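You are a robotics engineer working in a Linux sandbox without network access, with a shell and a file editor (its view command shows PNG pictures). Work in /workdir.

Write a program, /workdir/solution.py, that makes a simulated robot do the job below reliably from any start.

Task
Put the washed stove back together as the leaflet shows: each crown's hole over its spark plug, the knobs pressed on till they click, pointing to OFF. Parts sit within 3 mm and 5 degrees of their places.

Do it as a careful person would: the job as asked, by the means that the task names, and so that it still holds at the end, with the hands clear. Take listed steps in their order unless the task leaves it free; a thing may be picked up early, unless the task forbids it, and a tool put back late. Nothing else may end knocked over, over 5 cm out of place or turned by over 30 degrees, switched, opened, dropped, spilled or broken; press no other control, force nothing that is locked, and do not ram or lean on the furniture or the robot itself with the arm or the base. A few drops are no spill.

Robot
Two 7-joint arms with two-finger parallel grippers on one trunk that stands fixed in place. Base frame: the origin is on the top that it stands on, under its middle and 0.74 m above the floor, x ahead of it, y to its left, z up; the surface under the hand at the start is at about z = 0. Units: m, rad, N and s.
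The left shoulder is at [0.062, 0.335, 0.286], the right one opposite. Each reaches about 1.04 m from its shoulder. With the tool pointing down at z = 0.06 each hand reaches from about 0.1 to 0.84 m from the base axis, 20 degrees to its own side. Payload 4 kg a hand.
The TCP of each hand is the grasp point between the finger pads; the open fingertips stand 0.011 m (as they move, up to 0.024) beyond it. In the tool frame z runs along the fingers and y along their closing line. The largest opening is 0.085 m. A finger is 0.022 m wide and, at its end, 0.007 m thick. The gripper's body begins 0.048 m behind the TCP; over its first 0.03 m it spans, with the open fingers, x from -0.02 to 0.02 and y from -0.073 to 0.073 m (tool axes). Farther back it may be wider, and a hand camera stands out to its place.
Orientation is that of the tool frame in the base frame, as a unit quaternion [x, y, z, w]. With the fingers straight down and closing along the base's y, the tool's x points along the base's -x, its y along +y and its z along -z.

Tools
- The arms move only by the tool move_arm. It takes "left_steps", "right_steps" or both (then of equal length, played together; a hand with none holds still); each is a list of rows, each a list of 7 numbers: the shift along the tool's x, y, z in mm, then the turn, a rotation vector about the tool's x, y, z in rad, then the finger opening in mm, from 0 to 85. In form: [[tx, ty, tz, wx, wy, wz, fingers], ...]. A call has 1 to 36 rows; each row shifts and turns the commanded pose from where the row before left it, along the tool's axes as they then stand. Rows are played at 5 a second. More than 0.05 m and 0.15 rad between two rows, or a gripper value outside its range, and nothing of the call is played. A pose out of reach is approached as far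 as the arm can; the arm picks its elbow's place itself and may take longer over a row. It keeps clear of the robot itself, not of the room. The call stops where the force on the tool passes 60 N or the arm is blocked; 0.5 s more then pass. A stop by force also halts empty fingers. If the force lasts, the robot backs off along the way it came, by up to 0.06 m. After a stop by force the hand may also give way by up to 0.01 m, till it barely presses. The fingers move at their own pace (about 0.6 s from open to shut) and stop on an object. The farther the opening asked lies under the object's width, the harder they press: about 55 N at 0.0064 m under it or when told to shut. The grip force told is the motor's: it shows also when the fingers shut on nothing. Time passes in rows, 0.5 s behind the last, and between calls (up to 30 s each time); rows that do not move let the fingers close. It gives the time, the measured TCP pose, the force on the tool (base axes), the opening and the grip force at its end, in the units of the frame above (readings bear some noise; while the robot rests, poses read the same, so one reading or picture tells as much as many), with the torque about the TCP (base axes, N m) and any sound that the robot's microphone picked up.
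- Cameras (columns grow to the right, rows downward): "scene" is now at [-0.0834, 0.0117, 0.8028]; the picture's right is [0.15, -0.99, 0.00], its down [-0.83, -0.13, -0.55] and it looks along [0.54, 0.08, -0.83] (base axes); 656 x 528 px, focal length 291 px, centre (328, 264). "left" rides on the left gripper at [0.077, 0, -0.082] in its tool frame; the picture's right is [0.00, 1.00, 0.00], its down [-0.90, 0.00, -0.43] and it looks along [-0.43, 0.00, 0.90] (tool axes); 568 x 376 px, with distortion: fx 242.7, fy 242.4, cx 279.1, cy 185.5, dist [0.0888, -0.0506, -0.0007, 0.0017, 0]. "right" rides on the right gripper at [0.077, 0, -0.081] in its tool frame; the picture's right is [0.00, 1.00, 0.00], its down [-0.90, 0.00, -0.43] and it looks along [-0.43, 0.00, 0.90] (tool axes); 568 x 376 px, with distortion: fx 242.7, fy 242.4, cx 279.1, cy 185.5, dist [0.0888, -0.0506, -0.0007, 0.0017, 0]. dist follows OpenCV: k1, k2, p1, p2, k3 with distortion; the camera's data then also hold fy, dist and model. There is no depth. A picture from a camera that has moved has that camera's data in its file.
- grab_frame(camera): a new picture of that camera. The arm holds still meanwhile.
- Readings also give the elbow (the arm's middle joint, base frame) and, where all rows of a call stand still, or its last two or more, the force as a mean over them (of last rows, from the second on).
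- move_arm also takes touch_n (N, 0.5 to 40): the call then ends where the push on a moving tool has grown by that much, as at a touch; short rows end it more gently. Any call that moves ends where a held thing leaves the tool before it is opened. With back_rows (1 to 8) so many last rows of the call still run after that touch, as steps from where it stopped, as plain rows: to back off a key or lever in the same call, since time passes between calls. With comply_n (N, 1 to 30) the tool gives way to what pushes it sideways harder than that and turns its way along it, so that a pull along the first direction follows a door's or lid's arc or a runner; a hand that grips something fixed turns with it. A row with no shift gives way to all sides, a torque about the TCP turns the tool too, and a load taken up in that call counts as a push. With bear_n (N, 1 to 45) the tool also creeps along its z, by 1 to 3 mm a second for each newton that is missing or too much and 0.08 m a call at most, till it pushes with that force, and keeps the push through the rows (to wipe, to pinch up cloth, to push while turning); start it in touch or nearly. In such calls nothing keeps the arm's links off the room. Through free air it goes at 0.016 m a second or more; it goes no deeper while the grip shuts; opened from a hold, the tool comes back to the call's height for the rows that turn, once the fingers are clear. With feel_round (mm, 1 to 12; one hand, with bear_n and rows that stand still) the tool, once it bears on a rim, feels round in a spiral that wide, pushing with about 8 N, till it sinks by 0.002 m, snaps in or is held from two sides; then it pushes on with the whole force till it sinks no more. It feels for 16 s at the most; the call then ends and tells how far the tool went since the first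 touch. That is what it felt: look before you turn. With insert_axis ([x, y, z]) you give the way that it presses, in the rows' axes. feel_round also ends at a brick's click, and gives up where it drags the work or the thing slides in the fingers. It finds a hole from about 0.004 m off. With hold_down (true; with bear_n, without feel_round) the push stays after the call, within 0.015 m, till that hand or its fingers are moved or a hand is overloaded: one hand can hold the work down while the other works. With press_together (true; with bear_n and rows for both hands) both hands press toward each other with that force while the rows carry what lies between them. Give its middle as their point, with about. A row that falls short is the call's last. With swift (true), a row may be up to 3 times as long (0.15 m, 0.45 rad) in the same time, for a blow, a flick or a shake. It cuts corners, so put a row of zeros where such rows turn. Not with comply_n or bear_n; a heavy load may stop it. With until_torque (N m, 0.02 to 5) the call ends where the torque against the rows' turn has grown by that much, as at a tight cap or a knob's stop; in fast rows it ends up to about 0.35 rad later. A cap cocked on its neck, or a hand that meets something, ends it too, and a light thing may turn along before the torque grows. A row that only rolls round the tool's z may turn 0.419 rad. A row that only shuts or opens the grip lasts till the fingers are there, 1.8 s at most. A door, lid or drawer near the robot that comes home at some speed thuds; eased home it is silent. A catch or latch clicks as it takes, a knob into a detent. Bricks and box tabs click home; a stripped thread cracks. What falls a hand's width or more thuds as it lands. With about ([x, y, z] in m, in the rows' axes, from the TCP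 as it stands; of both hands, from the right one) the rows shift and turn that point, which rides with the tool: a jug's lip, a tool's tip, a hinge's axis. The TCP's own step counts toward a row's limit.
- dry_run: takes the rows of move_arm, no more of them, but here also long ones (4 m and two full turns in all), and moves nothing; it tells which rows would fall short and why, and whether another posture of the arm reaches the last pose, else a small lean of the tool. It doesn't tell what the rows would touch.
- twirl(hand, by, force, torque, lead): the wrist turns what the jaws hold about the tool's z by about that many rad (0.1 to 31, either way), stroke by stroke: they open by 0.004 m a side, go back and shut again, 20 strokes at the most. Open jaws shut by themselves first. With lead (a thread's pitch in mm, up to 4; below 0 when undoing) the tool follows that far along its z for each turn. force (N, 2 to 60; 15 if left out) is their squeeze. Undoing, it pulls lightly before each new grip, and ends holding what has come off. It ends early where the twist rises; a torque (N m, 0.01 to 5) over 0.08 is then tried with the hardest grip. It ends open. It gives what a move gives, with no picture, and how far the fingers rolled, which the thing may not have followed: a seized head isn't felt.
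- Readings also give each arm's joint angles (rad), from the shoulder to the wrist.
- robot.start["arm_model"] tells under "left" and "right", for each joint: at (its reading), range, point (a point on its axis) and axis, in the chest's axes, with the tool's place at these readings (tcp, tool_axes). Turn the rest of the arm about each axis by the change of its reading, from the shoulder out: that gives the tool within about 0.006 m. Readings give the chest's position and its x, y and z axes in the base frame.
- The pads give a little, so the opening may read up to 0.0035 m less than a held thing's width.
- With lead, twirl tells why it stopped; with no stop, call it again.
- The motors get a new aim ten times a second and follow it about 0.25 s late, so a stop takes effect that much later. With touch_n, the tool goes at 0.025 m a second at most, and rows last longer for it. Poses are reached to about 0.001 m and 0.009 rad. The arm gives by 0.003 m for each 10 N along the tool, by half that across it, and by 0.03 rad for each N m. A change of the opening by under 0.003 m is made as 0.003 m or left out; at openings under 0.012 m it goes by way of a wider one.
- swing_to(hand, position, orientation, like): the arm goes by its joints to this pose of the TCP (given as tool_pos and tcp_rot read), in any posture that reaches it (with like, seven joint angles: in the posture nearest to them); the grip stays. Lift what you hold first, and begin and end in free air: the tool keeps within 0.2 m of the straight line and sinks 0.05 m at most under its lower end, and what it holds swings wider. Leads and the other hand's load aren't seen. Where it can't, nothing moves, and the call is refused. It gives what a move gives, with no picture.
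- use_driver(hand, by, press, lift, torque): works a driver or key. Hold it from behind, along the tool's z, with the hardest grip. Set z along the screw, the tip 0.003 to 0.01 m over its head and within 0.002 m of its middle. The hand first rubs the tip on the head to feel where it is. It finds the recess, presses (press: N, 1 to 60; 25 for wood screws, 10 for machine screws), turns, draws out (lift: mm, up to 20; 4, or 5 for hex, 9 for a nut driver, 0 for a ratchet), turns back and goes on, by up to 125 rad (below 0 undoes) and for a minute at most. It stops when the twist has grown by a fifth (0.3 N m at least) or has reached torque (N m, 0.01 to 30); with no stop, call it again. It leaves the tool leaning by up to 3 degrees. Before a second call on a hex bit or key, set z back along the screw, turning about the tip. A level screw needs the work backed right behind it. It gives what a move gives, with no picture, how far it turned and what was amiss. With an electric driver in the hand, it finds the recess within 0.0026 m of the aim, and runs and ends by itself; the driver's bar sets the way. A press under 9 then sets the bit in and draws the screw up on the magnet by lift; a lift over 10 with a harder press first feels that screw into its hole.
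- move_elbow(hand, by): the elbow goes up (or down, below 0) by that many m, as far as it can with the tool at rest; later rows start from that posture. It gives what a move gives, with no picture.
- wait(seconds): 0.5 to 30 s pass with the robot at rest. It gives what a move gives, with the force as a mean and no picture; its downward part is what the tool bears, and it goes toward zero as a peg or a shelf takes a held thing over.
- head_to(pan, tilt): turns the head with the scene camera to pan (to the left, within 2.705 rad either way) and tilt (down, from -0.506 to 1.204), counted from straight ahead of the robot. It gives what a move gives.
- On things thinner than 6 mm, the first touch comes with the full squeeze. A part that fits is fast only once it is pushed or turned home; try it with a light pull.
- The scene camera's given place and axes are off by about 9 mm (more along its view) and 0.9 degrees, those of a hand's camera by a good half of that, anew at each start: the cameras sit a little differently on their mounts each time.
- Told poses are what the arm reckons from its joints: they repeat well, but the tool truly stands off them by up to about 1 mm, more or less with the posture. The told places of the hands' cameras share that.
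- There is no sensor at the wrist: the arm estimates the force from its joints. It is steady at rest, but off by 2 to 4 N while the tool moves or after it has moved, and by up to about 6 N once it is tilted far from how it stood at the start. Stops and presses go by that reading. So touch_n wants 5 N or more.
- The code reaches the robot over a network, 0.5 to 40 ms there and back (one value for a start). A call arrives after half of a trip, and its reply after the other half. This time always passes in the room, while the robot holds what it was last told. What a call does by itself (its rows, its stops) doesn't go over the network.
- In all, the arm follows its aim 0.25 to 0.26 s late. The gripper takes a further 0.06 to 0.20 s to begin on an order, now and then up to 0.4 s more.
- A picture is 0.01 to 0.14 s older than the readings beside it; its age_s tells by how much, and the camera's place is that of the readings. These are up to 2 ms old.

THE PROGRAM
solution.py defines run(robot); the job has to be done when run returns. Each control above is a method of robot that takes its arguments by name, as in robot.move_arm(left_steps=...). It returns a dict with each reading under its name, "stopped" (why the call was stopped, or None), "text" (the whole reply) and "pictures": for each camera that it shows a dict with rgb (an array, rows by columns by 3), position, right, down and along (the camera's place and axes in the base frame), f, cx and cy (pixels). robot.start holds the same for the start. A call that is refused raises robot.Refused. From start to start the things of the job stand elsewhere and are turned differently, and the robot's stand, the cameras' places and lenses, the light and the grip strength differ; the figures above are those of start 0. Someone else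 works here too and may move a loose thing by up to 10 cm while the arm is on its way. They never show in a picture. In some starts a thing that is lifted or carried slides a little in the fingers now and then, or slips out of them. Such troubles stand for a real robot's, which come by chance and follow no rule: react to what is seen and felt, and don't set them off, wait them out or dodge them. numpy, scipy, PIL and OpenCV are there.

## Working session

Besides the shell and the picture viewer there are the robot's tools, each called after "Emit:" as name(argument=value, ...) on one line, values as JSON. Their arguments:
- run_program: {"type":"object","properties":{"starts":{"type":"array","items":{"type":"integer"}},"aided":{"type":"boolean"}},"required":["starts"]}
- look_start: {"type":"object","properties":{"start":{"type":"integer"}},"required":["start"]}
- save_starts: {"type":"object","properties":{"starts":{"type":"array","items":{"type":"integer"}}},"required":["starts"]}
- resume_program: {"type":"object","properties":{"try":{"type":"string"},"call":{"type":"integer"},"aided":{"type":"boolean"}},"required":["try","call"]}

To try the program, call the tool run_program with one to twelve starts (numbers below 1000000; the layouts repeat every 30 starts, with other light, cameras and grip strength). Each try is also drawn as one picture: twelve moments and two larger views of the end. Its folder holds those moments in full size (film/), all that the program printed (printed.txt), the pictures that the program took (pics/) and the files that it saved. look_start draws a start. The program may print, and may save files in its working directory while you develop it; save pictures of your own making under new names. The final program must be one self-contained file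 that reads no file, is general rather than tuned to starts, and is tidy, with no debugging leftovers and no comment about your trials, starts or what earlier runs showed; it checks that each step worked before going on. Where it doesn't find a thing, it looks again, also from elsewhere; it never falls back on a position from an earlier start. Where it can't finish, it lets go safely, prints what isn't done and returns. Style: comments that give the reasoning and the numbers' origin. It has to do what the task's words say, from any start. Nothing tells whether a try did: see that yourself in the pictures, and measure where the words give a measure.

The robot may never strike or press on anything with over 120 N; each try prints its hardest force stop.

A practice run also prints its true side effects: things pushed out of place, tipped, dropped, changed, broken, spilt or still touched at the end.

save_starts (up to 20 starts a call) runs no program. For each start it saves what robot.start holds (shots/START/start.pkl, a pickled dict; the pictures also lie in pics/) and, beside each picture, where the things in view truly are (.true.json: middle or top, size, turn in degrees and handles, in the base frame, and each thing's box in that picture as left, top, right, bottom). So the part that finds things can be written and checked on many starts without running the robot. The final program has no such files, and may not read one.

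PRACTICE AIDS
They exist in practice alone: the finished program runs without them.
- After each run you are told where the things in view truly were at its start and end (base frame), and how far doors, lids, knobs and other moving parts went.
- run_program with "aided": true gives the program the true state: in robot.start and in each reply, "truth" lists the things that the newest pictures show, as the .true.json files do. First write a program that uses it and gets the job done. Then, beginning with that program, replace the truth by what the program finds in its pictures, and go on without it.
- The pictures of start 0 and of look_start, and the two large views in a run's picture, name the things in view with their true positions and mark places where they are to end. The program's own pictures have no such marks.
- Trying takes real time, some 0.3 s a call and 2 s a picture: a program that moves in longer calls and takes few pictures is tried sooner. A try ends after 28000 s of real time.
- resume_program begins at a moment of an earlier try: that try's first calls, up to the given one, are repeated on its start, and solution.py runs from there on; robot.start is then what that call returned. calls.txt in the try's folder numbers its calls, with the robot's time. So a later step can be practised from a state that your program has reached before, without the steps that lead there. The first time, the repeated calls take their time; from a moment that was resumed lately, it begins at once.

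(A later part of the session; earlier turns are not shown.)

```bash
cd /workdir; cat src/f_*.py src/g_*.py src/h_*.py
```

```text
# ------------------------------------------------------------------------------------ the arms

DOWN = np.diag([-1.0, 1.0, -1.0])   # the tool's axes when it points straight down at heading 0
OPEN = 85.0
UPPER_ARM, FOREARM, WRIST = 420.5, 314.5, 309.5     # from joint to joint, by the arm's model
SHOULDER = np.array([62.0, 335.0, 286.0])
MISSED = np.repeat([6.0, 3 * DEG], 3)               # well over what a move is normally off by


class Setback(Exception):
    """Something did not go as planned; the step has to be begun again with a fresh look."""


class Arm:
    """One arm with its hand camera.

    Every call starts from the measured pose. That way nothing is left over from a call that was
    stopped or that crept, where the commanded pose is not known.
    """

    def __init__(self, robot, name, side):
        self.robot, self.name, self.side = robot, name, side
        self.shoulder = SHOULDER * (1, side, 1)
        self.opening, self.mount_error, self.clicked = OPEN, np.eye(4), False
        self._read(robot.start)
        self.mount = inverse(self.tool) @ camera_pose(robot.start["pictures"][name])
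        # Out to its own side, where it is in the way of neither the other arm nor the stove.
        self.rest = self.tool_at([side * 0.8, 360, 230, 0, 0, 0])
        # The middle lines of the head's mast and of the other arm, which mirrors this one at rest.
        self.neighbours = np.vstack([np.linspace((0, 0, 0), (0, 0, 800), 20),
                                     self.links(self.rest) * (1, -1, 1),
                                     np.linspace(self.shoulder * (1, -1, 0), self.shoulder * (1, -1, 1), 8)])

    def _read(self, reply):
        axes = Rotation.from_quat(reply[self.name + "_tcp_rot"]).as_matrix()
        self.tool = pose(np.array(reply[self.name + "_tool_pos"]) * 1000, axes)
        self.width = reply[self.name + "_gripper_width"] * 1000
        self.elbow_height = reply[self.name + "_elbow"][2] * 1000

    def stance(self, tool):
        """A tool pose as the arm has to take it.

        That is the wrist's bearing and level distance from the shoulder, the TCP's height, and
        the tool's lean (2 numbers) and roll against that bearing. At roll 0 the camera is on
        the outer side, and the last joint is in the middle of its range.
        """
        out = tool[:3, 3] - WRIST * tool[:3, 2] - self.shoulder
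        bearing = np.arctan2(out[1], out[0])
        hand = pose(axes=turn(-Z * bearing) @ tool[:3, :3] @ DOWN)
        return np.r_[bearing, np.hypot(*out[:2]), tool[2, 3], lean_of(hand[:3, 2])[:2],
                     wrap(heading(hand) - np.pi)]

    def tool_at(self, stance):
        bearing, reach, height, *lean, roll = stance
        axes = turn(Z * bearing) @ turn((*lean, 0)) @ turn(Z * (roll + np.pi)) @ DOWN
        place = self.shoulder + turn(Z * bearing) @ X * reach + WRIST * axes[:, 2]
        return pose((*place[:2], height), axes)

    def elbow_up(self, tool):
        """The wrist's place and the elbow's highest place for it, both from the shoulder."""
        wrist = tool[:3, 3] - WRIST * tool[:3, 2] - self.shoulder
        span = np.linalg.norm(wrist)
        along = (span ** 2 + UPPER_ARM ** 2 - FOREARM ** 2) / (2 * span)
        upward = unit(Z - wrist * wrist[2] / span ** 2)
        return wrist, wrist / span * along + upward * np.sqrt(max(UPPER_ARM ** 2 - along ** 2, 0))

    def links(self, tool):
        """Points along the arm's middle line, from the shoulder to the gripper's housing."""
        wrist, elbow = self.elbow_up(tool)
        joints = [0 * wrist, elbow, wrist, wrist + tool[:3, 2] * (WRIST - 75)]
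        return self.shoulder + np.linspace(joints[:-1], joints[1:], 8).reshape(-1, 3)

    def strain(self, tool):
        """How awkward it is to work at a pose and 70 mm over it; infinite if out of reach.

        The elbow's range keeps the wrist between 252 and 730 mm from the shoulder, the last
        joint ends at 175 degrees, the links are 92 mm thick, and a wrist that is nearly straight
        has to spin for every move.
        """
        _, reach, _, _, _, roll = self.stance(tool)
        wrist, elbow = self.elbow_up(tool)
        near, far = np.hypot(reach, max(wrist[2], 0)), np.hypot(reach, wrist[2] + 70)
        if near < 257 or far > 715 or abs(roll) > 145 * DEG:
            return np.inf
        room = cdist(self.links(tool), self.neighbours).min()
        if room < 140:
            return np.inf
        inward = np.cross(unit(wrist - elbow), tool[:3, 2]) @ unit(np.cross(Z, wrist))
        return ((roll / (90 * DEG)) ** 2 + max(270 - near, 0) / 8 + max(far - 620, 0) / 40
                + max(190 - room, 0) / 15 + max(0.15 - inward, 0) * 10)

    def aimed(self, point, distance, lean_out=0, lean_aside=0, roll=0):
        """The tool pose from which the camera looks at a point; angles in degrees."""
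        bearing = np.arctan2(*(point - self.shoulder)[1::-1])
        tool = self.tool_at([bearing, 0, 0, lean_aside * DEG, lean_out * DEG, roll * DEG])
        return pose(point - carry(tool @ self.mount, Z * distance)) @ tool

    def route(self, stops, step, swing):
        """Poses through the stops, at most `step` mm and `swing` rad apart.

        They run evenly in the stance, so they pass round the arm's foot and never carry the
        last joint over its end.
        """
        poses = []
        for start, end in zip(stops, stops[1:]):
            first, last = self.stance(start), self.stance(end)
            probe = [self.tool_at(stance) for stance in np.linspace(first, last, 9)]
            moves = np.array([offset(b, a) for a, b in zip(probe, probe[1:])]).reshape(-1, 2, 3)
            count = int(8 * (np.linalg.norm(moves, axis=2) / (step, swing)).max()) + 1
            poses += [self.tool_at(stance) for stance in np.linspace(first, last, count + 1)[1:]]
        return poses

    def _rows(self, poses):
        moves = [inverse(a) @ b for a, b in zip([self.tool, *poses], poses)]
        return [[*map(float, move[:3, 3]), *map(float, rotvec(move)), float(self.opening)]
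                for move in moves]

    def can_reach(self, *stops):
        rows = self._rows(self.route([self.tool, *stops], 150, 0.6))
        reply = self.robot.dry_run(**{self.name + "_steps": rows[:36]})
        return "fall short" not in reply["text"]

    def play(self, poses, **options):
        """Goes through the poses, one a row, and gives the last reply."""
        rows = self._rows(poses)
        for first in range(0, len(rows), 36):
            reply = self.robot.move_arm(**{self.name + "_steps": rows[first:first + 36]}, **options)
            self._read(reply)
            self.clicked |= "snap" in reply["text"] or "click" in reply["text"]
            if "left the tool" in reply["text"]:
                raise Setback("it slipped out of the fingers")
            if reply["stopped"] or "out of reach" in reply["text"]:
                break
        return reply

    def glide(self, *stops, step=45, swing=0.14):
        """Moves through free air; a last row at rest lets the arm settle for a picture."""
        for way in (stops, stops[-1:]):
            reply = self.play(self.route([self.tool, *way], step, swing) + [stops[-1]])
            if reply["stopped"] or "out of reach" in reply["text"]:
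                break
            # After a press, the first move is short by what the arm gave; the second makes it up.
            if np.linalg.norm(offset(self.tool, stops[-1]) / MISSED) < 1:
                return
        raise Setback(f"the {self.name} arm fell short")

    def feel(self, stops, step, force):
        """Moves slowly through the stops until the hand touches; tells whether it did."""
        return bool(self.play(self.route([self.tool, *stops], step, 0.03), touch_n=force)["stopped"])

    def press(self, force, **options):
        """Pushes straight down, however the hand leans."""
        down = (-Z @ self.tool[:3, :3]).tolist()
        self.play([self.tool] * 10, bear_n=force, insert_axis=down, **options)

    def grip(self, opening):
        self.opening = opening
        self.play([self.tool] * 2)

    def lift_elbow(self):
        """The elbow swings out near a joint's end and stays there, so it is put up again."""
        sunk = self.shoulder[2] + self.elbow_up(self.tool)[1][2] - self.elbow_height
        if sunk > 35:
            self._read(self.robot.move_elbow(hand=self.name, by=round(sunk / 1000, 3)))

    def unwind(self):
        """Goes to rest by its joints, into the plain posture that `stance` takes for granted.

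        Such a swing may stray by 200 mm and sink by 50, so it is made well above the leaflet.
        """
        lift = max(400 - self.tool[2, 3], 0)
        self.play([raised(self.tool, by) for by in np.linspace(0, lift, int(lift / 45) + 2)[1:]])
        high = raised(self.rest, 130)
        try:
            self._read(self.robot.swing_to(
                hand=self.name, position=(high[:3, 3] / 1000).tolist(),
                orientation=Rotation.from_matrix(high[:3, :3]).as_quat().tolist(),
                like=[-0.5, 0.1, 0.0, 1.6, 0.0, 1.4, 0.0]))
        except self.robot.Refused:
            self.play(self.route([self.tool, high], 45, 0.14))

    def look(self):
        picture = self.robot.grab_frame(camera=self.name)["pictures"][self.name]
        self.tool = camera_pose(picture) @ inverse(self.mount)
        return View(picture, self.tool, self.width, self.mount_error)


# ------------------------------------------------------------------------------------- planning

# What stands round the stove, in its frame. The leaflet leans back from just behind the stove
# to the wall; it is taken a little too large, since it isn't placed alike every time.
STOVE_TOP = corners((-168, 92), (-193, 217), [0])
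LEAFLET = [corners((105 + 10 * i, 370), (-215, 240), (-PLATE_HEIGHT, 19.3 * i - 50)) for i in range(15)]
WALL = corners((370, 900), (-1500, 1500), (-PLATE_HEIGHT, 900))
# The robot's own feet, in the base frame: 46 mm in radius, and it keeps its hands 10 mm off them.
COLUMNS = [rim(57, 330, 16) + (x, y, 0) for x, y in ((60, 330), (0, 0), (60, -330))]
SPARE = 14.0            # how much wider than a part the fingers open for it


def cloud(solids):
    """The solids' corners, and points on the lines between them."""
    points = [a + (b - a) * share
              for solid in solids for a, b in itertools.combinations(solid, 2)
              for share in np.linspace(0, 1, int(np.linalg.norm(b - a) / 12) + 2)]
    return np.unique(np.round(np.array(points) / 3), axis=0) * 3


@functools.cache
def hand_cloud(opening):
    """Points on the finger pads, and on the rest of the hand, in the tool frame."""
    fingers = finger_solids(opening)
    housing = corners((-38, 38), (-40, 40), (-150, -75))
    wrist = corners((-48, 80), (-50, 50), (-260, -150))
    joint = corners((-48, 48), (-50, 50), (-350, -260))
    camera = carry(pose((77, 0, -82), turn(Y * -0.445)), corners((-16, 16), (-16, 16), (-60, 3)))
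    return cloud(fingers[:4]), cloud([*fingers[4:], housing, wrist, joint, camera])


class Terrain:
    """How high things stand over the table: as they are, grown by 3 mm to each side, and by 12."""

    CELL, CELLS, CORNER = 3.0, (700, 500), np.array([-450.0, -1050.0])

    def __init__(self, bodies):
        top = np.full(self.CELLS, -100, np.float32)
        solids = [carry(at, solid) for solids, at in bodies for solid in solids]
        for solid in sorted(solids, key=lambda solid: solid[:, 2].max()):
            cv2.fillConvexPoly(top, cv2.convexHull(self._cells(solid)), float(solid[:, 2].max()))
        self.tops = np.dstack([cv2.dilate(top, cv2.getStructuringElement(cv2.MORPH_ELLIPSE, (n, n)))
                               for n in (1, 3, 9)])

    def _cells(self, points):
        return ((points[:, :2] - self.CORNER) / self.CELL).round().astype(np.int32)

    def clearance(self, points, floor=-100):
        """How far the points could sink, by each of the three maps."""
        columns, rows = self._cells(points).clip(0, np.array(self.CELLS[::-1]) - 1).T
        return (points[:, 2:] - np.maximum(self.tops[rows, columns], floor)).min(0)


# A hold is a grip with the tool's pose in the part's frame. A goal is a pose to bring a part to,
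# with the place on the stove that it fills, or None if it is only put down to be taken anew.
Hold = namedtuple("Hold", "tool width pitch cost")
Goal = namedtuple("Goal", "pose place cost")
Plan = namedtuple("Plan", "cost arm hold start goal")


def holds(kind, at):
    """Each grip, with the hand upright or leaning about its closing line.

    Near an arm's foot only a leaning hand reaches down. Its pads still lie flat on the part,
    but one corner hangs lower, so the part is taken nearer to that corner.
    """
    fallen = tilt(at) > FALLEN
    up, steepest = (at[2, :3], 65 * DEG) if fallen else (Z, 41 * DEG)
    on_stand = MAT_HEIGHT + 4 < at[2, 3] < RAIL_HEIGHT + 3 and tilt(at) < 3 * DEG
    ground = -np.inf if on_stand else min((kind.hull @ up).min(), 0) + 0.8
    for grip in kind.any_way_grips if fallen else kind.grips:
        floor = ground if fallen else max(ground, grip.lowest)
        for angle, pitch in itertools.product(grip.angles, range(-176, 177, 8)):
            axes = turn(Z * (angle + np.pi)) @ DOWN @ turn(Y * pitch * DEG)
            rise_x, rise_y, rise_z = up @ axes
            lean = np.arccos(np.clip(-rise_z, -1, 1))
            if lean > steepest or abs(rise_y) > 0.4:
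                continue
            aside = 10.5 * rise_x
            hang = (11 - abs(aside)) * abs(rise_x) + (grip.width + SPARE) / 2 * abs(rise_y)
            depth = min(grip.depth, (grip.point @ up - floor - hang) / -rise_z)
            cost = grip.cost + (grip.depth - depth) / 3 + 8 * abs(rise_y)
            cost += (lean / (30 * DEG)) ** 2 + askew(pitch, 45) if fallen else (pitch / 16) ** 2
            if depth > -1:
                between_pads = pose((-aside, 0, fingertip(grip.width) - depth))
                yield Hold(pose(grip.point, axes) @ inverse(between_pads), grip.width, pitch, cost)


def askew(pitch, lean):
    """The cost of letting a part go at the slant that is left when the hand leans that far."""
    return (max(abs(pitch) - lean, 0) / 18) ** 2


def alike(at, period):
    """The poses in which a part with this period is the same as in `at`."""
    return [at @ spin(Z, angle) for angle in np.arange(0, 2 * np.pi - 1e-3, period or 15 * DEG)]


def effort(arm, hold, at, terrain, with_pads):
    """The cost of having the open hand on a part; infinite if it doesn't get there."""
    tool = at @ hold.tool
    cost = arm.strain(tool)
    if cost == np.inf:
        return cost
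    pads, rest = hand_cloud(round(hold.width + SPARE))
    room = terrain.clearance(carry(tool, rest), RAIL_HEIGHT)
    if with_pads:
        room = np.minimum(room, terrain.clearance(carry(tool, pads)))
    bare, close, wide = room
    return np.inf if bare < 0 else cost + 6 * (close < 0) + np.clip((5 - wide) / 3, 0, 3)


def takes(arms, kind, at, terrain):
    """The ways to get hold of a part, as plans that have no goal yet, the easiest first."""
    found = []
    for start in [at] if kind.period or tilt(at) < FALLEN else alike(at, 0):
        for hold, arm in itertools.product(holds(kind, start), arms):
            starts = [start] if kind.period or tilt(at) > FALLEN else alike(at, 0)
            cost, turned = min(((effort(arm, hold, turned, terrain, True), turned) for turned in starts),
                               key=lambda entry: entry[0])
            found.append(Plan(cost + hold.cost, arm, hold, turned, None))
    return sorted((take for take in found if take.cost < np.inf), key=lambda take: take.cost)


def plans(kind, ways, goals_for, terrain):
    """The easier ways to take a part, each with the goals that it reaches without letting go."""
    found, budget = [], 2500
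    for take in ways:
        goals = list(goals_for(take.hold))
        # A leaning hand sees less of what it holds, and presses a knob on less straight.
        aiming = (3 if kind is KNOB else 0.7) * (take.hold.pitch / 16) ** 2
        for goal in goals:
            cost = effort(take.arm, take.hold, goal.pose, terrain, False) + goal.cost
            found.append(take._replace(cost=take.cost + cost + aiming * bool(goal.place), goal=goal))
        budget -= len(goals)
        if budget < 0:
            break
    return sorted((plan for plan in found if plan.cost < np.inf), key=lambda plan: plan.cost)


def stood_up(kind, spots, hold):
    """Goals that put a fallen part down as upright as the hand's lean allows.

    Let go at a slant, it drops onto its base, or onto its side for a second turn.
    """
    for lean in (30, 40, 50, 60):
        slant = np.sign(hold.pitch) * max(abs(hold.pitch) - lean, 0) * DEG
        at = spin(hold.tool[:3, 1], -slant)
        at = pose(-np.r_[carry(at, kind.hull).mean(0)[:2], kind.underside(at)]) @ at
        for spot, angle in itertools.product(spots, ANY_ANGLE[::2]):
            yield Goal(pose(spot) @ spin(Z, angle) @ at, None, askew(hold.pitch, lean) + lean / 20)


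# ------------------------------------------------------------------------- what is known so far

@dataclass(eq=False)
class Place:
    kind: Kind
    at: np.ndarray      # in the stove's frame


def leaflet_order():
    """The places to fill, step by step. Within a step, the order spares changes of arm."""
    def place(kind, size, angle=0.0, x=0.0):
        return Place(kind, pose((x, BURNERS[size].y, kind.seat), turn(Z * angle)))

    rightward, leftward = list(BURNERS), list(BURNERS)[::-1]
    return [*(place(CROWNS[size], size, BURNERS[size].plug_angle) for size in leftward),
            place(RING, "large"),
            *(place(CAPS[size], size) for size in rightward),
            *(place(TRIVETS[size], size, 45 * DEG) for size in leftward),
            *(place(KNOB, size, x=STEM_X) for size in rightward)]


class Scene:
    """The stove, the places on it that are filled, and where the loose parts were last seen."""

    def __init__(self, stove):
        self.stove = stove
        self.places, self.filled, self.loose = leaflet_order(), [], []
        self.vacated = []       # where parts lay, so that nothing else is in the way there

    @property
    def empty(self):
        return [place for place in self.places if place not in self.filled]

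    def wanted(self, kind):
        return sum(place.kind is kind for place in self.empty)

    def known(self, kind):
        return [sighting for sighting in self.loose if sighting.kind is kind]

    def forget(self, part):
        self.loose = [other for other in self.loose if other is not part]

    def note(self, sightings):
        """Keeps the surest sightings: none within another, and no more of a kind than there are."""
        self.loose = []
        for new in sorted(sightings, key=lambda sighting: -sighting.score):
            if len(self.known(new.kind)) < self.wanted(new.kind) and not any(
                    clash(new, other) for other in self.loose):
                self.loose.append(new)

    def fitted(self, but=None):
        return [(place.kind.shape.solids, self.stove @ place.at)
                for place in self.filled if place is not but]

    def terrain(self, but=None, columns=True):
        return Terrain([([STOVE_TOP, WALL, *LEAFLET, *STOVE.shape.solids], self.stove),
                        (COLUMNS if columns else [], np.eye(4)), *self.fitted(),
                        *((s.kind.shape.solids, s.pose) for s in self.loose if s is not but)])

    def spots(self, kind, terrain):
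        """Level places with room to put a part down: between the stems, or where parts lay."""
        spots = [*carry(self.stove, [(-118, 66, 0), (-118, -60, 0)]), *self.vacated[::-1]]
        room = np.vstack([rim(share * (kind.radius + 12), 3, 24) for share in (0, 0.3, 0.6, 0.8, 1)])
        return [spot for spot in spots if terrain.clearance(spot + room)[0] > 0][:5]

    def beside_stove(self, view):
        return view.without(([STOVE_TOP, np.vstack(LEAFLET)], self.stove), *self.fitted())

    def on_stove(self, view):
        return view.without(*self.fitted())

    def around(self, view, part):
        """What of a view can show this part."""
        if part.kind.underside(part.pose) < 45:
            return self.beside_stove(view)
        # What it lies on doesn't hide it.
        return view.without(*((solids, at) for solids, at in self.fitted()
                              if apart(at, part.pose) > part.kind.radius + 25))

    def update(self, view):
        """Checks the parts that a view should show, and looks in it for those that are missing."""
        kinds, kept, seen = [kind for kind in KINDS if self.wanted(kind)], [], []
        for old in self.loose:
            rest = self.around(view, old)
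            new = follow(rest.without(*seen), old, kinds) if in_sight(rest, old) else old
            if new:
                kept.append(new._replace(score=max(new.score, old.score)))
                seen.append((new.kind.shape.solids, new.pose))
        self.note(kept)
        missing = [kind for kind in kinds
                   if self.wanted(kind) > sum(s.score > 0.75 for s in self.known(kind))]
        rest = self.beside_stove(view).without(*((s.kind.shape.solids, s.pose) for s in self.loose
                                                 if s.score > 0.75))
        middle, reach = view.lift(view.centre, 0)[:2], 1.2 * view.pose[2, 3] + 50
        self.note(self.loose + scan(rest, missing, (4, 14), middle, reach))

    def see_stove(self, views, *in_front):
        """Fits the stove anew, so that it shares these views' errors with a part that they show."""
        return Fit(STOVE.shape, [self.on_stove(view).without(*in_front) for view in views],
                   self.stove, firmness((2, 2, 0.7), (0.2, 0.2, 0.6)))


def clash(one, other):
    """Whether two sightings would have to be in the same place."""
    return np.linalg.norm(offset(one.pose, other.pose)[:3]) < min(one.kind.radius, other.kind.radius)


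def in_sight(view, sighting):
    """Whether a view shows nearly all round a part, from near enough and steeply enough."""
    kind, sight_line = sighting.kind, view.pose[:3, 3] - sighting.pose[:3, 3]
    outline = carry(sighting.pose, rim(kind.radius, kind.circles[0][1], 16))
    return (view.shows(outline).mean() > 0.7 and unit(sight_line)[2] > 0.45
            and np.linalg.norm(sight_line) < 480)
```

```bash
cd /workdir; cat src/i_*.py; cat dev/harness.py
```

```text
# -------------------------------------------------------------------------------------- the job

LOOK, HOVER = 75.0, 35.0    # how far back from a grasp the first close look is, and the last
HEADROOM = 15.0
ATTEMPTS = 10               # for each part
SEATED = 3.5                # a part that touches down no higher than this is in its seat
# Where a part is tried, round the place that the pictures give. A cap's recess leaves it 1.4 mm
# of play, and these lie close enough together not to pass it by.
PROBES = [np.zeros(3), *rim(1.9, 0, 6), *carry(spin(Z, 30 * DEG), rim(3.3, 0, 6))]


class Job:
    def __init__(self, robot):
        self.robot = robot
        self.arms = [Arm(robot, "left", 1), Arm(robot, "right", -1)]
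        self.arm = self.arms[0]     # the one at work; the other is at rest
        self.scene = Scene(None)
        self.stoves = {}            # the stove's pose as each arm reckons it; they differ by 2 mm
        self.astray = None          # where the part at hand was last, while its pose isn't known
        self.sights = []            # the latest views of that place, so that the next is a new one

    # -- getting about

    def travel(self, target, load=None):
        """Moves to a pose: straight if the way is free, else up, over and down."""
        arm, terrain = self.arm, self.scene.terrain(columns=False)    # a route goes round those
        points = np.vstack(hand_cloud(round(max(arm.width, arm.opening))))
        pace = {}
        if load is not None:
            points, pace = np.vstack([points, load]), dict(step=25, swing=0.1)
        way = [arm.tool, *arm.route([arm.tool, target], 12, 0.1)]
        lacking = np.array([HEADROOM - terrain.clearance(carry(tool, points), RAIL_HEIGHT)[-1]
                            for tool in way])
        stops = [target]
        if lacking.max() > 0:
            height = max(tool[2, 3] + max(lack, 0) for tool, lack in zip(way, lacking))
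            stops = [raised(end, height - end[2, 3]) for end in (arm.tool, target)] + stops
        arm.glide(*stops, **pace)

    def use(self, arm):
        if arm is not self.arm:
            self.travel(self.arm.rest)
            self.arm, self.scene.stove = arm, self.stoves.get(arm, self.scene.stove)
        arm.lift_elbow()

    def is_free(self, arm, tool, terrain):
        points = carry(tool, np.vstack(hand_cloud(OPEN)))
        return arm.strain(tool) < np.inf and terrain.clearance(points, RAIL_HEIGHT)[-1] > HEADROOM

    def look_at(self, point, distance=320, slant=25, others=()):
        """A view of a point, about `slant` degrees from the vertical and from another side than
        the other views, by the arm that gets it most easily; None if neither does."""
        options = []
        for arm, *angles in itertools.product(self.arms, range(-24, 13, 12), range(-24, 25, 12),
                                              range(-120, 121, 30)):
            tool = arm.aimed(point, distance, *angles)
            sight = (tool @ arm.mount)[:3, 2]
            likeness = [unit(sight[:2]) @ unit((point - view.pose[:3, 3])[:2]) for view in others]
            cost = (arm.strain(tool) + 3 * tilt(tool @ pose(axes=DOWN)) + 8 * max([0.2, *likeness])
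                    + abs(np.arccos(-sight[2]) / DEG - slant) / 3 + 3 * (arm is not self.arm)
                    + np.linalg.norm(point - arm.shoulder) / 100)
            options.append((cost, arm, tool))
        terrain = self.scene.terrain()
        for _, arm, tool in sorted(options, key=lambda option: option[0]):
            if self.is_free(arm, tool, terrain):
                self.use(arm)
                arm.opening = OPEN
                self.travel(tool)
                return arm.look()
        return None

    # -- getting to know the stove and the cameras

    def first_sight(self):
        """The stove's rough pose: from the first pictures, or else from high over the table."""
        views = [View(self.robot.start["pictures"][arm.name], arm.tool, arm.width, np.eye(4))
                 for arm in self.arms]
        for arm in self.arms:
            arm.unwind()
        for fit in filter(None, map(find_stove, views)):
            return fit.pose
        for arm, bearing in itertools.product(self.arms, (-0.6, 0.1, -1.1)):
            arm.glide(arm.tool_at([arm.side * bearing, 400, 340, 0, 0, 0]))
            fit = find_stove(arm.look())
            arm.glide(raised(arm.rest, 90))
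            if fit:
                return fit.pose
        raise Setback("the stove isn't to be seen")

    def calibrate_camera(self, arm):
        """Looks at the bare stove from several sides; the camera's mount is off by up to 15 mm."""
        self.use(arm)
        terrain, middle, sights = self.scene.terrain(), carry(self.scene.stove, (-45, 5, 0)), []
        for angles in ((0, 0, 70), (-22, 0, 35), (0, 18, 0), (0, -18, 0), (-22, 0, -35), (0, 0, -70)):
            tool = arm.aimed(middle, 260, *angles)
            if self.is_free(arm, tool, terrain):
                self.travel(tool)
                view = arm.look()
                fit = find_stove(view)
                if fit:
                    sights.append((view, fit))
        if len(sights) < 3:
            raise Setback(f"the {arm.name} camera saw the stove too seldom")
        arm.mount_error, self.scene.stove = calibrate(sights)
        self.stoves[arm] = self.scene.stove

    def prepare(self):
        self.scene.stove = levelled(self.first_sight())
        for arm in self.arms:
            self.calibrate_camera(arm)
            for x in (60, -120):
                self.survey(carry(self.scene.stove, (x, arm.side * 380 + 15, -PLATE_HEIGHT)))

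    # -- finding a part

    def survey(self, point, **how):
        view = self.look_at(point, **how)
        if view:
            self.scene.update(view)
        return view

    def seek(self, kind, point):
        """Looks from up to three sides for a part that may lie any way up, on or off the stove."""
        scene, views = self.scene, []
        for distance in (280, 250, 320):
            view = self.survey(point, distance=distance, slant=30, others=self.sights[-2:])
            if view:
                self.sights.append(view)
                views.append(view)
        for view in views:
            found = scan(scene.on_stove(view), [kind], PLATE_HEIGHT + np.array([2, 14, 27]),
                         scene.stove[:2, 3] - (30, 0), 260)
            scene.note(scene.loose + found)

    def locate(self, kind):
        """The loose parts of a kind, in the order to take them; the table is searched for one."""
        scene, astray, self.astray = self.scene, self.astray, None
        if astray is not None:
            self.seek(kind, astray)
        points = [arm.shoulder * (1, 1, 0) + turn(Z * arm.side * bearing * DEG) @ X * 150
                  for arm in self.arms for bearing in (110, 35, -40)]
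        points += [carry(scene.stove, (x, y, -PLATE_HEIGHT)) for x, y in
                   ((-230, 0), (-100, -370), (80, -370), (-20, -600), (-100, 400), (80, 400), (0, 620))]
        for point in points:
            if not scene.known(kind):
                self.survey(point)
        if not scene.known(kind):
            self.astray = astray
            raise Setback("it isn't to be seen")
        # What lies on the stove is in the way of the rest. Of the other knobs, the one on the
        # left comes first, while its arm has all stems to choose from.
        return sorted(scene.known(kind), key=lambda s: (s.pose[2, 3] < 45, -s.pose[1, 3]))

    # -- taking it

    def choose(self, part, arms):
        """The plans for a part, the easiest first.

        A part that has fallen over is first stood up. One that is hard to bring straight to its
        place may be put down and taken anew, in another grip or by the other arm.
        """
        scene, kind = self.scene, part.kind
        terrain = scene.terrain(but=part)
        ways, spots = takes(arms, kind, part.pose, terrain), scene.spots(kind, terrain)
        if tilt(part.pose) > FALLEN:
            return plans(kind, ways, functools.partial(stood_up, kind, spots), terrain)
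        seats = [Goal(at, place, 0) for place in scene.empty if place.kind is kind
                 for at in alike(scene.stove @ place.at, kind.period)]
        found = plans(kind, ways, lambda hold: seats, terrain)
        if not found or (found[0].cost > 9 and part.pose[2, 3] < 45):
            stopovers = []
            for spot in spots[:2]:
                at = pose(spot, seats[0].pose[:3, :3])
                onward = plans(kind, takes(self.arms, kind, at, terrain), lambda hold: seats, terrain)
                stopovers += [Goal(turned, None, 5 + plan.cost + np.linalg.norm(offset(turned, at)[3:]))
                              for plan in onward[:1] for turned in alike(at, 0)]
            found += plans(kind, ways, lambda hold: stopovers, terrain)
        return sorted(found, key=lambda plan: plan.cost)

    def feasible(self, options):
        """The first of the plans that the arm itself finds within reach."""
        for plan in options[:4] + options[4::max(len(options) // 12, 1)]:
            take, give = plan.start @ plan.hold.tool, plan.goal.pose @ plan.hold.tool
            top = max(take[2, 3], give[2, 3]) + 70
            if self.arm.can_reach(backed(take, HOVER), take, raised(take, top - take[2, 3]),
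                                  raised(give, top - give[2, 3]), give):
                return plan
        raise Setback("no grip reaches it")

    def look_closely(self, plan):
        """A view from beside the way down to a part; with the last look, that gives its height."""
        arm, terrain, take = plan.arm, self.scene.terrain(), plan.start @ plan.hold.tool
        options = [(arm.strain(tool) + (back - LOOK) / 20 - abs(aside) / 15, tool)
                   for back, aside in itertools.product((LOOK, LOOK + 40), (-70, -35, 0, 35, 70))
                   for tool in [backed(take, back) @ pose(Y * aside)]
                   if self.is_free(arm, tool, terrain)]
        self.use(arm)
        arm.opening = OPEN if options else plan.hold.width + SPARE
        self.travel(min(options, key=lambda option: option[0])[1] if options else backed(take, LOOK))
        return arm.look()

    def approach(self, kind):
        """Brings the hand over a part. It is looked at twice on the way, as it may have been moved."""
        scene = self.scene
        for part in self.locate(kind):
            self.astray = part.pose[:3, 3]
            options = self.choose(part, self.arms)
            if options:
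                break
        else:
            scene.forget(part)
            raise Setback("no grip reaches it")
        first, arm = self.look_closely(options[0]), self.arm
        scene.update(first)
        near = [s for s in scene.known(kind) if apart(s.pose, part.pose) < 20]
        if not near:
            raise Setback("it isn't where it was")
        scene.forget(near[0])
        part = near[0]._replace(pose=measure(kind, [scene.around(first, near[0])], near[0].pose).pose)
        scene.loose.append(part)
        try:
            plan = self.feasible(self.choose(part, [arm]))
            arm.opening = plan.hold.width + SPARE
            self.travel(backed(plan.start @ plan.hold.tool, HOVER))
        finally:
            scene.forget(part)
        last = scene.around(arm.look(), part)
        fit = measure(kind, [last, scene.around(first, part)], plan.start)
        moved = offset(fit.pose, plan.start)
        if min(fit.score, confirm(last, kind, fit.pose).score) < 0.45 \
                or np.linalg.norm(moved[:3]) > 8 or np.linalg.norm(moved[3:]) > 15 * DEG:
            raise Setback("the two looks at it disagree")
        return plan._replace(start=fit.pose)

    def pick_up(self, plan):
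        arm, hold = self.arm, plan.hold
        take = plan.start @ hold.tool
        if arm.feel([backed(take, HOVER - 5), take], 5, 10):
            # The open fingers are shorter than they will be on the part.
            early = carry(inverse(arm.tool), take[:3, 3])[2]
            arm.glide(backed(arm.tool, fingertip(hold.width) - fingertip(arm.opening) + 1))
            if early > 4:
                raise Setback("the fingers met something on the way down")
        arm.grip(0)
        if abs(arm.width - hold.width) > 3:
            arm.grip(hold.width + SPARE)
            raise Setback("the fingers didn't close on it rightly")
        if tilt(plan.start) < 3 * DEG and plan.start[2, 3] < 45:
            self.scene.vacated.append(plan.start[:3, 3])

    # -- putting it in its place

    def bring(self, kind, plan, at):
        """Carries the held part to just over a pose."""
        self.travel(raised(at, kind.hover) @ plan.hold.tool, carry(inverse(plan.hold.tool), kind.hull))

    def in_hand(self, view, kind, hold):
        """The held part's pose in a view. It can only have slid along the pads or swung between them."""
        expected = view.tool @ inverse(hold.tool)
        pads = view.tool @ pose(Z * (fingertip(hold.width) - 5))
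        belief = firmness((3, 0.7, 3), (1.5, 5, 1.5), pads[:3, :3], pads[:3, 3] - expected[:3, 3])
        best = None
        for x, z, swing in itertools.product((0, -4, 4), (0, 4), (0, -8, 8)):
            start = pads @ pose((x, 0, z), turn(Y * swing * DEG)) @ inverse(pads) @ expected
            fit = Fit(kind.shape, [view], start, belief, reaches=(6, 4, 3, 2, 2)[kind.is_bare:])
            if best is None or fit.score > best.score + 0.05:
                best = fit
            if best.score > 0.72:
                break
        return best

    def probe(self, tool):
        """How far over this pose the held part touches down."""
        arm = self.arm
        clear = max(arm.tool[2, 3] - tool[2, 3], 0) + 4
        way = [raised(arm.tool, 4), raised(tool, clear)] if clear < 28 else [raised(tool, clear - 4)]
        arm.feel([*way, way[-1], raised(tool, -8)], 2, 8)
        return arm.tool[2, 3] - tool[2, 3]

    def feel_into_seat(self, kind, tool):
        """Lowers the held part round a pose until it goes in, and tells whether it did.

        The recess for a cap is only 1.6 mm deep, which is less than the pictures tell heights
        by. So the cap is first set on the rim beside it, and has to come lower than that.
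        """
        if kind.family not in ("cap", "ring"):
            return any(self.probe(pose(shift) @ tool) < SEATED for shift in PROBES)
        shifts, heights = [4.5 * unit(tool[:3, 0] * (1, 1, 0)), *PROBES], []
        for shift in shifts:
            heights.append(self.probe(pose(shift) @ tool))
            if np.ptp(heights) > 1.15 and min(heights) < SEATED:
                break
        lowest = int(np.argmin(heights)) if np.ptp(heights) > 0.8 else 1
        if lowest != len(heights) - 1:
            heights.append(self.probe(pose(shifts[lowest]) @ tool))
        return heights[-1] < SEATED

    def press_home(self):
        """Pushes a knob on till it clicks; that takes up to 45 N."""
        for force in (30, 45, 45):
            if not self.arm.clicked:
                self.arm.press(force)
        return self.arm.clicked

    def fit_in(self, kind, plan):
        """Brings the held part to its place and seats it, by what a picture shows of both."""
        arm, scene = self.arm, self.scene
        on_stove = inverse(scene.stove) @ plan.goal.pose
        self.bring(kind, plan, plan.goal.pose)
        for _ in range(4):
            view = arm.look()
            if arm.width < plan.hold.width / 2:
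                raise Setback("it slipped out of the fingers")
            held = self.in_hand(view, kind, plan.hold)
            stove = scene.see_stove([view], (kind.shape.solids, held.pose)).pose
            seat = stove @ on_stove @ inverse(held.pose) @ view.tool
            above = raised(seat, kind.hover)
            if held.score < 0.45:
                break
            if np.linalg.norm(offset(above, arm.tool) / MISSED) < 1:
                arm.clicked = False
                if self.feel_into_seat(kind, seat) and (kind is not KNOB or self.press_home()):
                    return
                arm.glide(raised(arm.tool, above[2, 3] - arm.tool[2, 3]), step=10)
            arm.glide(above, step=10)
        raise Setback("it doesn't go into its place")

    def put_down(self, kind, plan, at):
        """Lowers the held part at a pose till it touches."""
        self.bring(kind, plan, at)
        self.arm.feel([raised(at, -25) @ plan.hold.tool], 3, 8)

    def let_go(self, plan):
        arm = self.arm
        arm.grip(plan.hold.width + SPARE)
        arm.glide(raised(backed(arm.tool, 20), 30), step=20)

    def is_seated(self, place, view):
        """Whether a part sits in its place. A doubtful view is checked from two other sides."""
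        scene, kind, views = self.scene, place.kind, [view]
        for _ in range(3):
            at = scene.stove @ place.at
            wanted = scene.see_stove(views[-1:], (kind.shape.solids, at)).pose @ place.at
            fit = measure(kind, views[-1:], wanted)
            error = offset(fit.pose, wanted)
            error[5] = wrap(error[5], kind.period or 1e-9)
            if fit.score > 0.5 and np.hypot(*error[:2]) < 2.3 and abs(error[2]) < 3.5 \
                    and np.linalg.norm(error[3:]) < 4 * DEG:
                return True
            views.append(self.look_at(at[:3, 3], 210, 30, views) or view)
        return False

    def install(self, kind):
        """Gets one part into its place, and tells whether it did."""
        for _ in range(ATTEMPTS):
            plan = None
            try:
                plan = self.approach(kind)
                self.pick_up(plan)
                place, self.astray = plan.goal.place, plan.goal.pose[:3, 3]
                if place:
                    self.fit_in(kind, plan)
                else:
                    self.put_down(kind, plan, plan.goal.pose)
                self.let_go(plan)
                if place:
                    if not self.is_seated(place, self.arm.look()):
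                        raise Setback("it doesn't sit rightly")
                    self.scene.filled.append(place)
                    self.astray = None
                    return True
            except Setback as setback:
                print(f"{kind.name}: {setback}")
                self.withdraw(kind, plan)
        return False

    def withdraw(self, kind, plan):
        """Gets the hand empty and clear after a setback; what it still holds is put back."""
        arm = self.arm
        try:
            if arm.opening == 0:
                arm.grip(0)
                if arm.width > plan.hold.width / 2:
                    with contextlib.suppress(Setback):
                        self.put_down(kind, plan, plan.start)
                under = arm.tool[:3, 3] * (1, 1, 0)
                self.astray = under + Z * max(-self.scene.terrain().clearance(under[None])[0], 0)
                arm.grip(plan.hold.width + SPARE)
            if arm.tool[2, 3] < 180:
                arm.glide(raised(backed(arm.tool, 20), 40), step=20)
        except Setback:
            arm.unwind()

    def run(self):
        self.prepare()
        while self.scene.empty and self.install(self.scene.empty[0].kind):
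            pass
        self.look_at(carry(self.scene.stove, (-50, 0, 20)), 300, 30)
        self.travel(self.arm.rest)
        print("not done:", [place.kind.name for place in self.scene.empty])


def run(robot):
    Job(robot).run()


# ======================= DEV HARNESS =======================
import pickle as _pk, sys as _sys, time as _time, traceback as _tb
np.set_printoptions(suppress=True, linewidth=200, precision=1)
_DROP = 0.0
_LOG = []
_REC = []
def dbg(*a):
    _LOG.append(' '.join(str(x) for x in a))
def _p6(at):
    return f"[{at[0,3]:.1f} {at[1,3]:.1f} {at[2,3]:.1f} h{heading(at)/DEG:.1f} t{tilt(at)/DEG:.1f}]"
def _o6(a, b):
    o = offset(a, b); return f"({o[0]:.1f} {o[1]:.1f} {o[2]:.1f} | {o[3]/DEG:.1f} {o[4]/DEG:.1f} {o[5]/DEG:.1f})"
class _Spy:
    def __init__(s, robot):
        s.r = robot; s.start = robot.start; s.Refused = robot.Refused; s.n = 0; s.truth = robot.start.get('truth') or []; s.t = 0
        _REC.append(('start', {}, {k: v for k, v in robot.start.items()}))
    carrying = False
    def inject(s, k):
        if not s.carrying: return False
        s.carrying = False
        key = 'left_steps' if 'left_steps' in k else 'right_steps'; rows = k[key]
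        if len(rows) < 6 or _RNG.random() > _DROP: return False
        at = int(_RNG.integers(len(rows)//4, len(rows)-1)); rows = [list(r) for r in rows[:at+2]]
        for r in rows[at-1:]: r[6] = min(85.0, s.held + 16)
        k[key] = rows; return True
    def __getattr__(s, name):
        def call(**k):
            s.n += 1
            fake = name == 'move_arm' and s.inject(k)
            try: r = getattr(s.r, name)(**k)
            except s.Refused as e:
                dbg(f'#{s.n} {name} REFUSED {e}'); _REC.append((name, k, str(e))); raise
            if fake: r['text'] += '\nINJECTED: the held thing left the tool'
            slim = {kk: v for kk, v in r.items() if kk != 'pictures'}
            slim['pictures'] = {c: {a: b for a, b in p.items() if a != 'rgb'} for c, p in (r.get('pictures') or {}).items()}
            _REC.append((name, k, slim))
            s.t = r.get('t', s.t)
            if name == 'grab_frame':
                s.truth = r.get('truth') or []; dbg(f'#{s.n} pic {k["camera"]}')
            elif name == 'dry_run':
                if 'fall short' in r['text']: dbg(f'#{s.n} dry', r['text'][:260])
            else:
                h = k.get('hand') or ('left' if 'left_steps' in k else 'right')
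                extra = [l[:150] for l in r['text'].split('\n') if not l.startswith(('t:', 'left_', 'right_', 'chest', 'head'))]
                opt = {a: b for a, b in k.items() if a in ('touch_n', 'bear_n', 'feel_round', 'by')}
                dbg(f"#{s.n} {name[:9]} {h[0]} t{r['t']} n{len(k.get(h+'_steps', []))}", opt or '', np.array(r[h+'_tool_pos'])*1000, 'F', r[h+'_contact_force'], 'w', round(r[h+'_gripper_width']*1000, 1), 'q', np.degrees(r[h+'_joint angles']).round().astype(int).tolist(), extra or '')
            return r
        return call
def _H(kind): return 8 if kind is RING else kind.hull[:,2].max()
def _tr(kind, at=None):
    T = [t for t in _SPY.truth if t['name'].replace('stove ', '') == kind.name or (kind is STOVE and t['name'] == 'table stove')]
    if not T: return ''
    if at is not None: T.sort(key=lambda t: np.hypot(*(np.array(t['centre'][:2])*1000-at[:2, 3])))
    t = T[0]; yaw = t['yaw'] + (90 if kind in (KNOB, STOVE) else 45 if 'trivet' in kind.name else 0)
    if at is None: return f"TRUE {np.array(t['centre'])*1000} h{yaw} t{t['tilt']}"
    mid = carry(at, (-32.3, 12.0, -19.7) if kind is STOVE else Z*_H(kind)/2)
    return f"ERR {mid-np.array(t['centre'])*1000} dh {wrap(heading(at)-yaw*DEG, kind.period or 1e-9)/DEG:.1f} tilt {tilt(at)/DEG:.1f}/{t['tilt']}"
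def _wrap(owner, name, after):
    f = owner[name] if isinstance(owner, dict) else getattr(owner, name)
    def g(*a, **k):
        r = f(*a, **k)
        try: after(r, *a, **k)
        except Exception: dbg('LOGERR', _tb.format_exc()[-300:])
        return r
    if isinstance(owner, dict): owner[name] = g
    else: setattr(owner, name, g)
_wrap(globals(), 'calibrate', lambda r, sights: dbg('  CALIB n', len(sights), [round(f.score, 2) for _, f in sights], _o6(r[0], np.eye(4)), _p6(r[1]), _tr(STOVE, r[1])))
_wrap(globals(), 'measure', lambda r, kind, views, start, **k: dbg('  MEASURE', kind.name, len(views), _p6(r.pose), f's{r.score:.2f} n{r.count}', _tr(kind, r.pose), 'from', _o6(r.pose, start)))
_ls = lambda s, view=None: '; '.join(f"{'*' if view and x.view.told is view.told else ''}{x.kind.name} {x.pose[:3,3].round().astype(int).tolist()} {x.score:.2f}" + (f' t{tilt(x.pose)/DEG:.0f}' if tilt(x.pose) > .1 else '') for x in s.loose)
_wrap(Scene, 'update', lambda r, s, view, **k: dbg('  LOOSE', _ls(s, view)))
_wrap(Job, 'seek', lambda r, s, kind, point: dbg('  SEEK', kind.name, point, '->', [(_p6(x.pose), round(x.score, 2), _tr(kind, x.pose)) for x in s.scene.known(kind)], _tr(kind)))
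_wrap(Scene, 'see_stove', lambda r, s, view, *a: dbg('  STOVE', _o6(r.pose, s.stove), f's{r.score:.2f} n{r.count}'))
_wrap(Job, 'in_hand', lambda r, s, view, kind, hold: dbg('  INHAND', kind.name, _o6(inverse(view.tool)@r.pose, inverse(hold.tool)), f's{r.score:.2f} n{r.count}', _tr(kind, r.pose)))
_pl = lambda p: f"c{p.cost:.1f} {p.arm.name} pitch {p.hold.pitch} w{p.hold.width} roll {p.arm.stance(p.start@p.hold.tool)[5]/DEG:.0f}->{p.arm.stance(p.goal.pose@p.hold.tool)[5]/DEG:.0f} goal {_p6(p.goal.pose)} {'' if p.goal.place else 'STOPOVER'}"
_wrap(Job, 'choose', lambda r, s, part, arms: dbg('  PLAN', part.kind.name, len(r), r and _pl(r[0])))
_wrap(Job, 'feasible', lambda r, s, o: r is o[0] or dbg('  OTHER PLAN', _pl(r)))
_wrap(Job, 'probe', lambda r, s, tool: dbg('  PROBE', _o6(s.arm.tool, tool), f'h {r:.2f}'))
def _seated(r, s, place, view):
    ts = [t for t in _SPY.truth if t['name'] == 'table stove']; at = s.scene.stove @ place.at
    if ts: at = pose(np.r_[np.array(ts[0]['centre'][:2])*1000, PLATE_HEIGHT], turn(Z*heading(s.scene.stove))) @ pose((32.3, -12, 0)) @ place.at
    dbg('  SEATED', r, place.kind.name, _tr(place.kind, at))
_wrap(Job, 'is_seated', _seated)
_install = Job.install
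def _inst(s, kind):
    dbg('=====', kind.name, f't{_SPY.t}'); return _install(s, kind)
Job.install = _inst
_bring = Job.bring
def _br(s, kind, plan, at):
    _SPY.carrying = bool(plan.goal.place) and at is plan.goal.pose; _SPY.held = plan.hold.width; return _bring(s, kind, plan, at)
Job.bring = _br
_print = print
def print(*a): dbg('!!', *a); _print(*a)
_run = run
def run(robot):
    global _SPY, _RNG
    _SPY = _Spy(robot); _RNG = np.random.default_rng(int(robot.start['pictures']['left']['f']*1000) + int(_DROP*1000))
    try: _run(_SPY)
    except Exception: dbg(_tb.format_exc()); _print(_tb.format_exc()[-600:])
    finally:
        if getattr(robot, 'offline', None) is not True:
            open('log.txt', 'w').write('\n'.join(_LOG)+'\n'); _pk.dump(_REC, open('rec.pkl', 'wb'))
```

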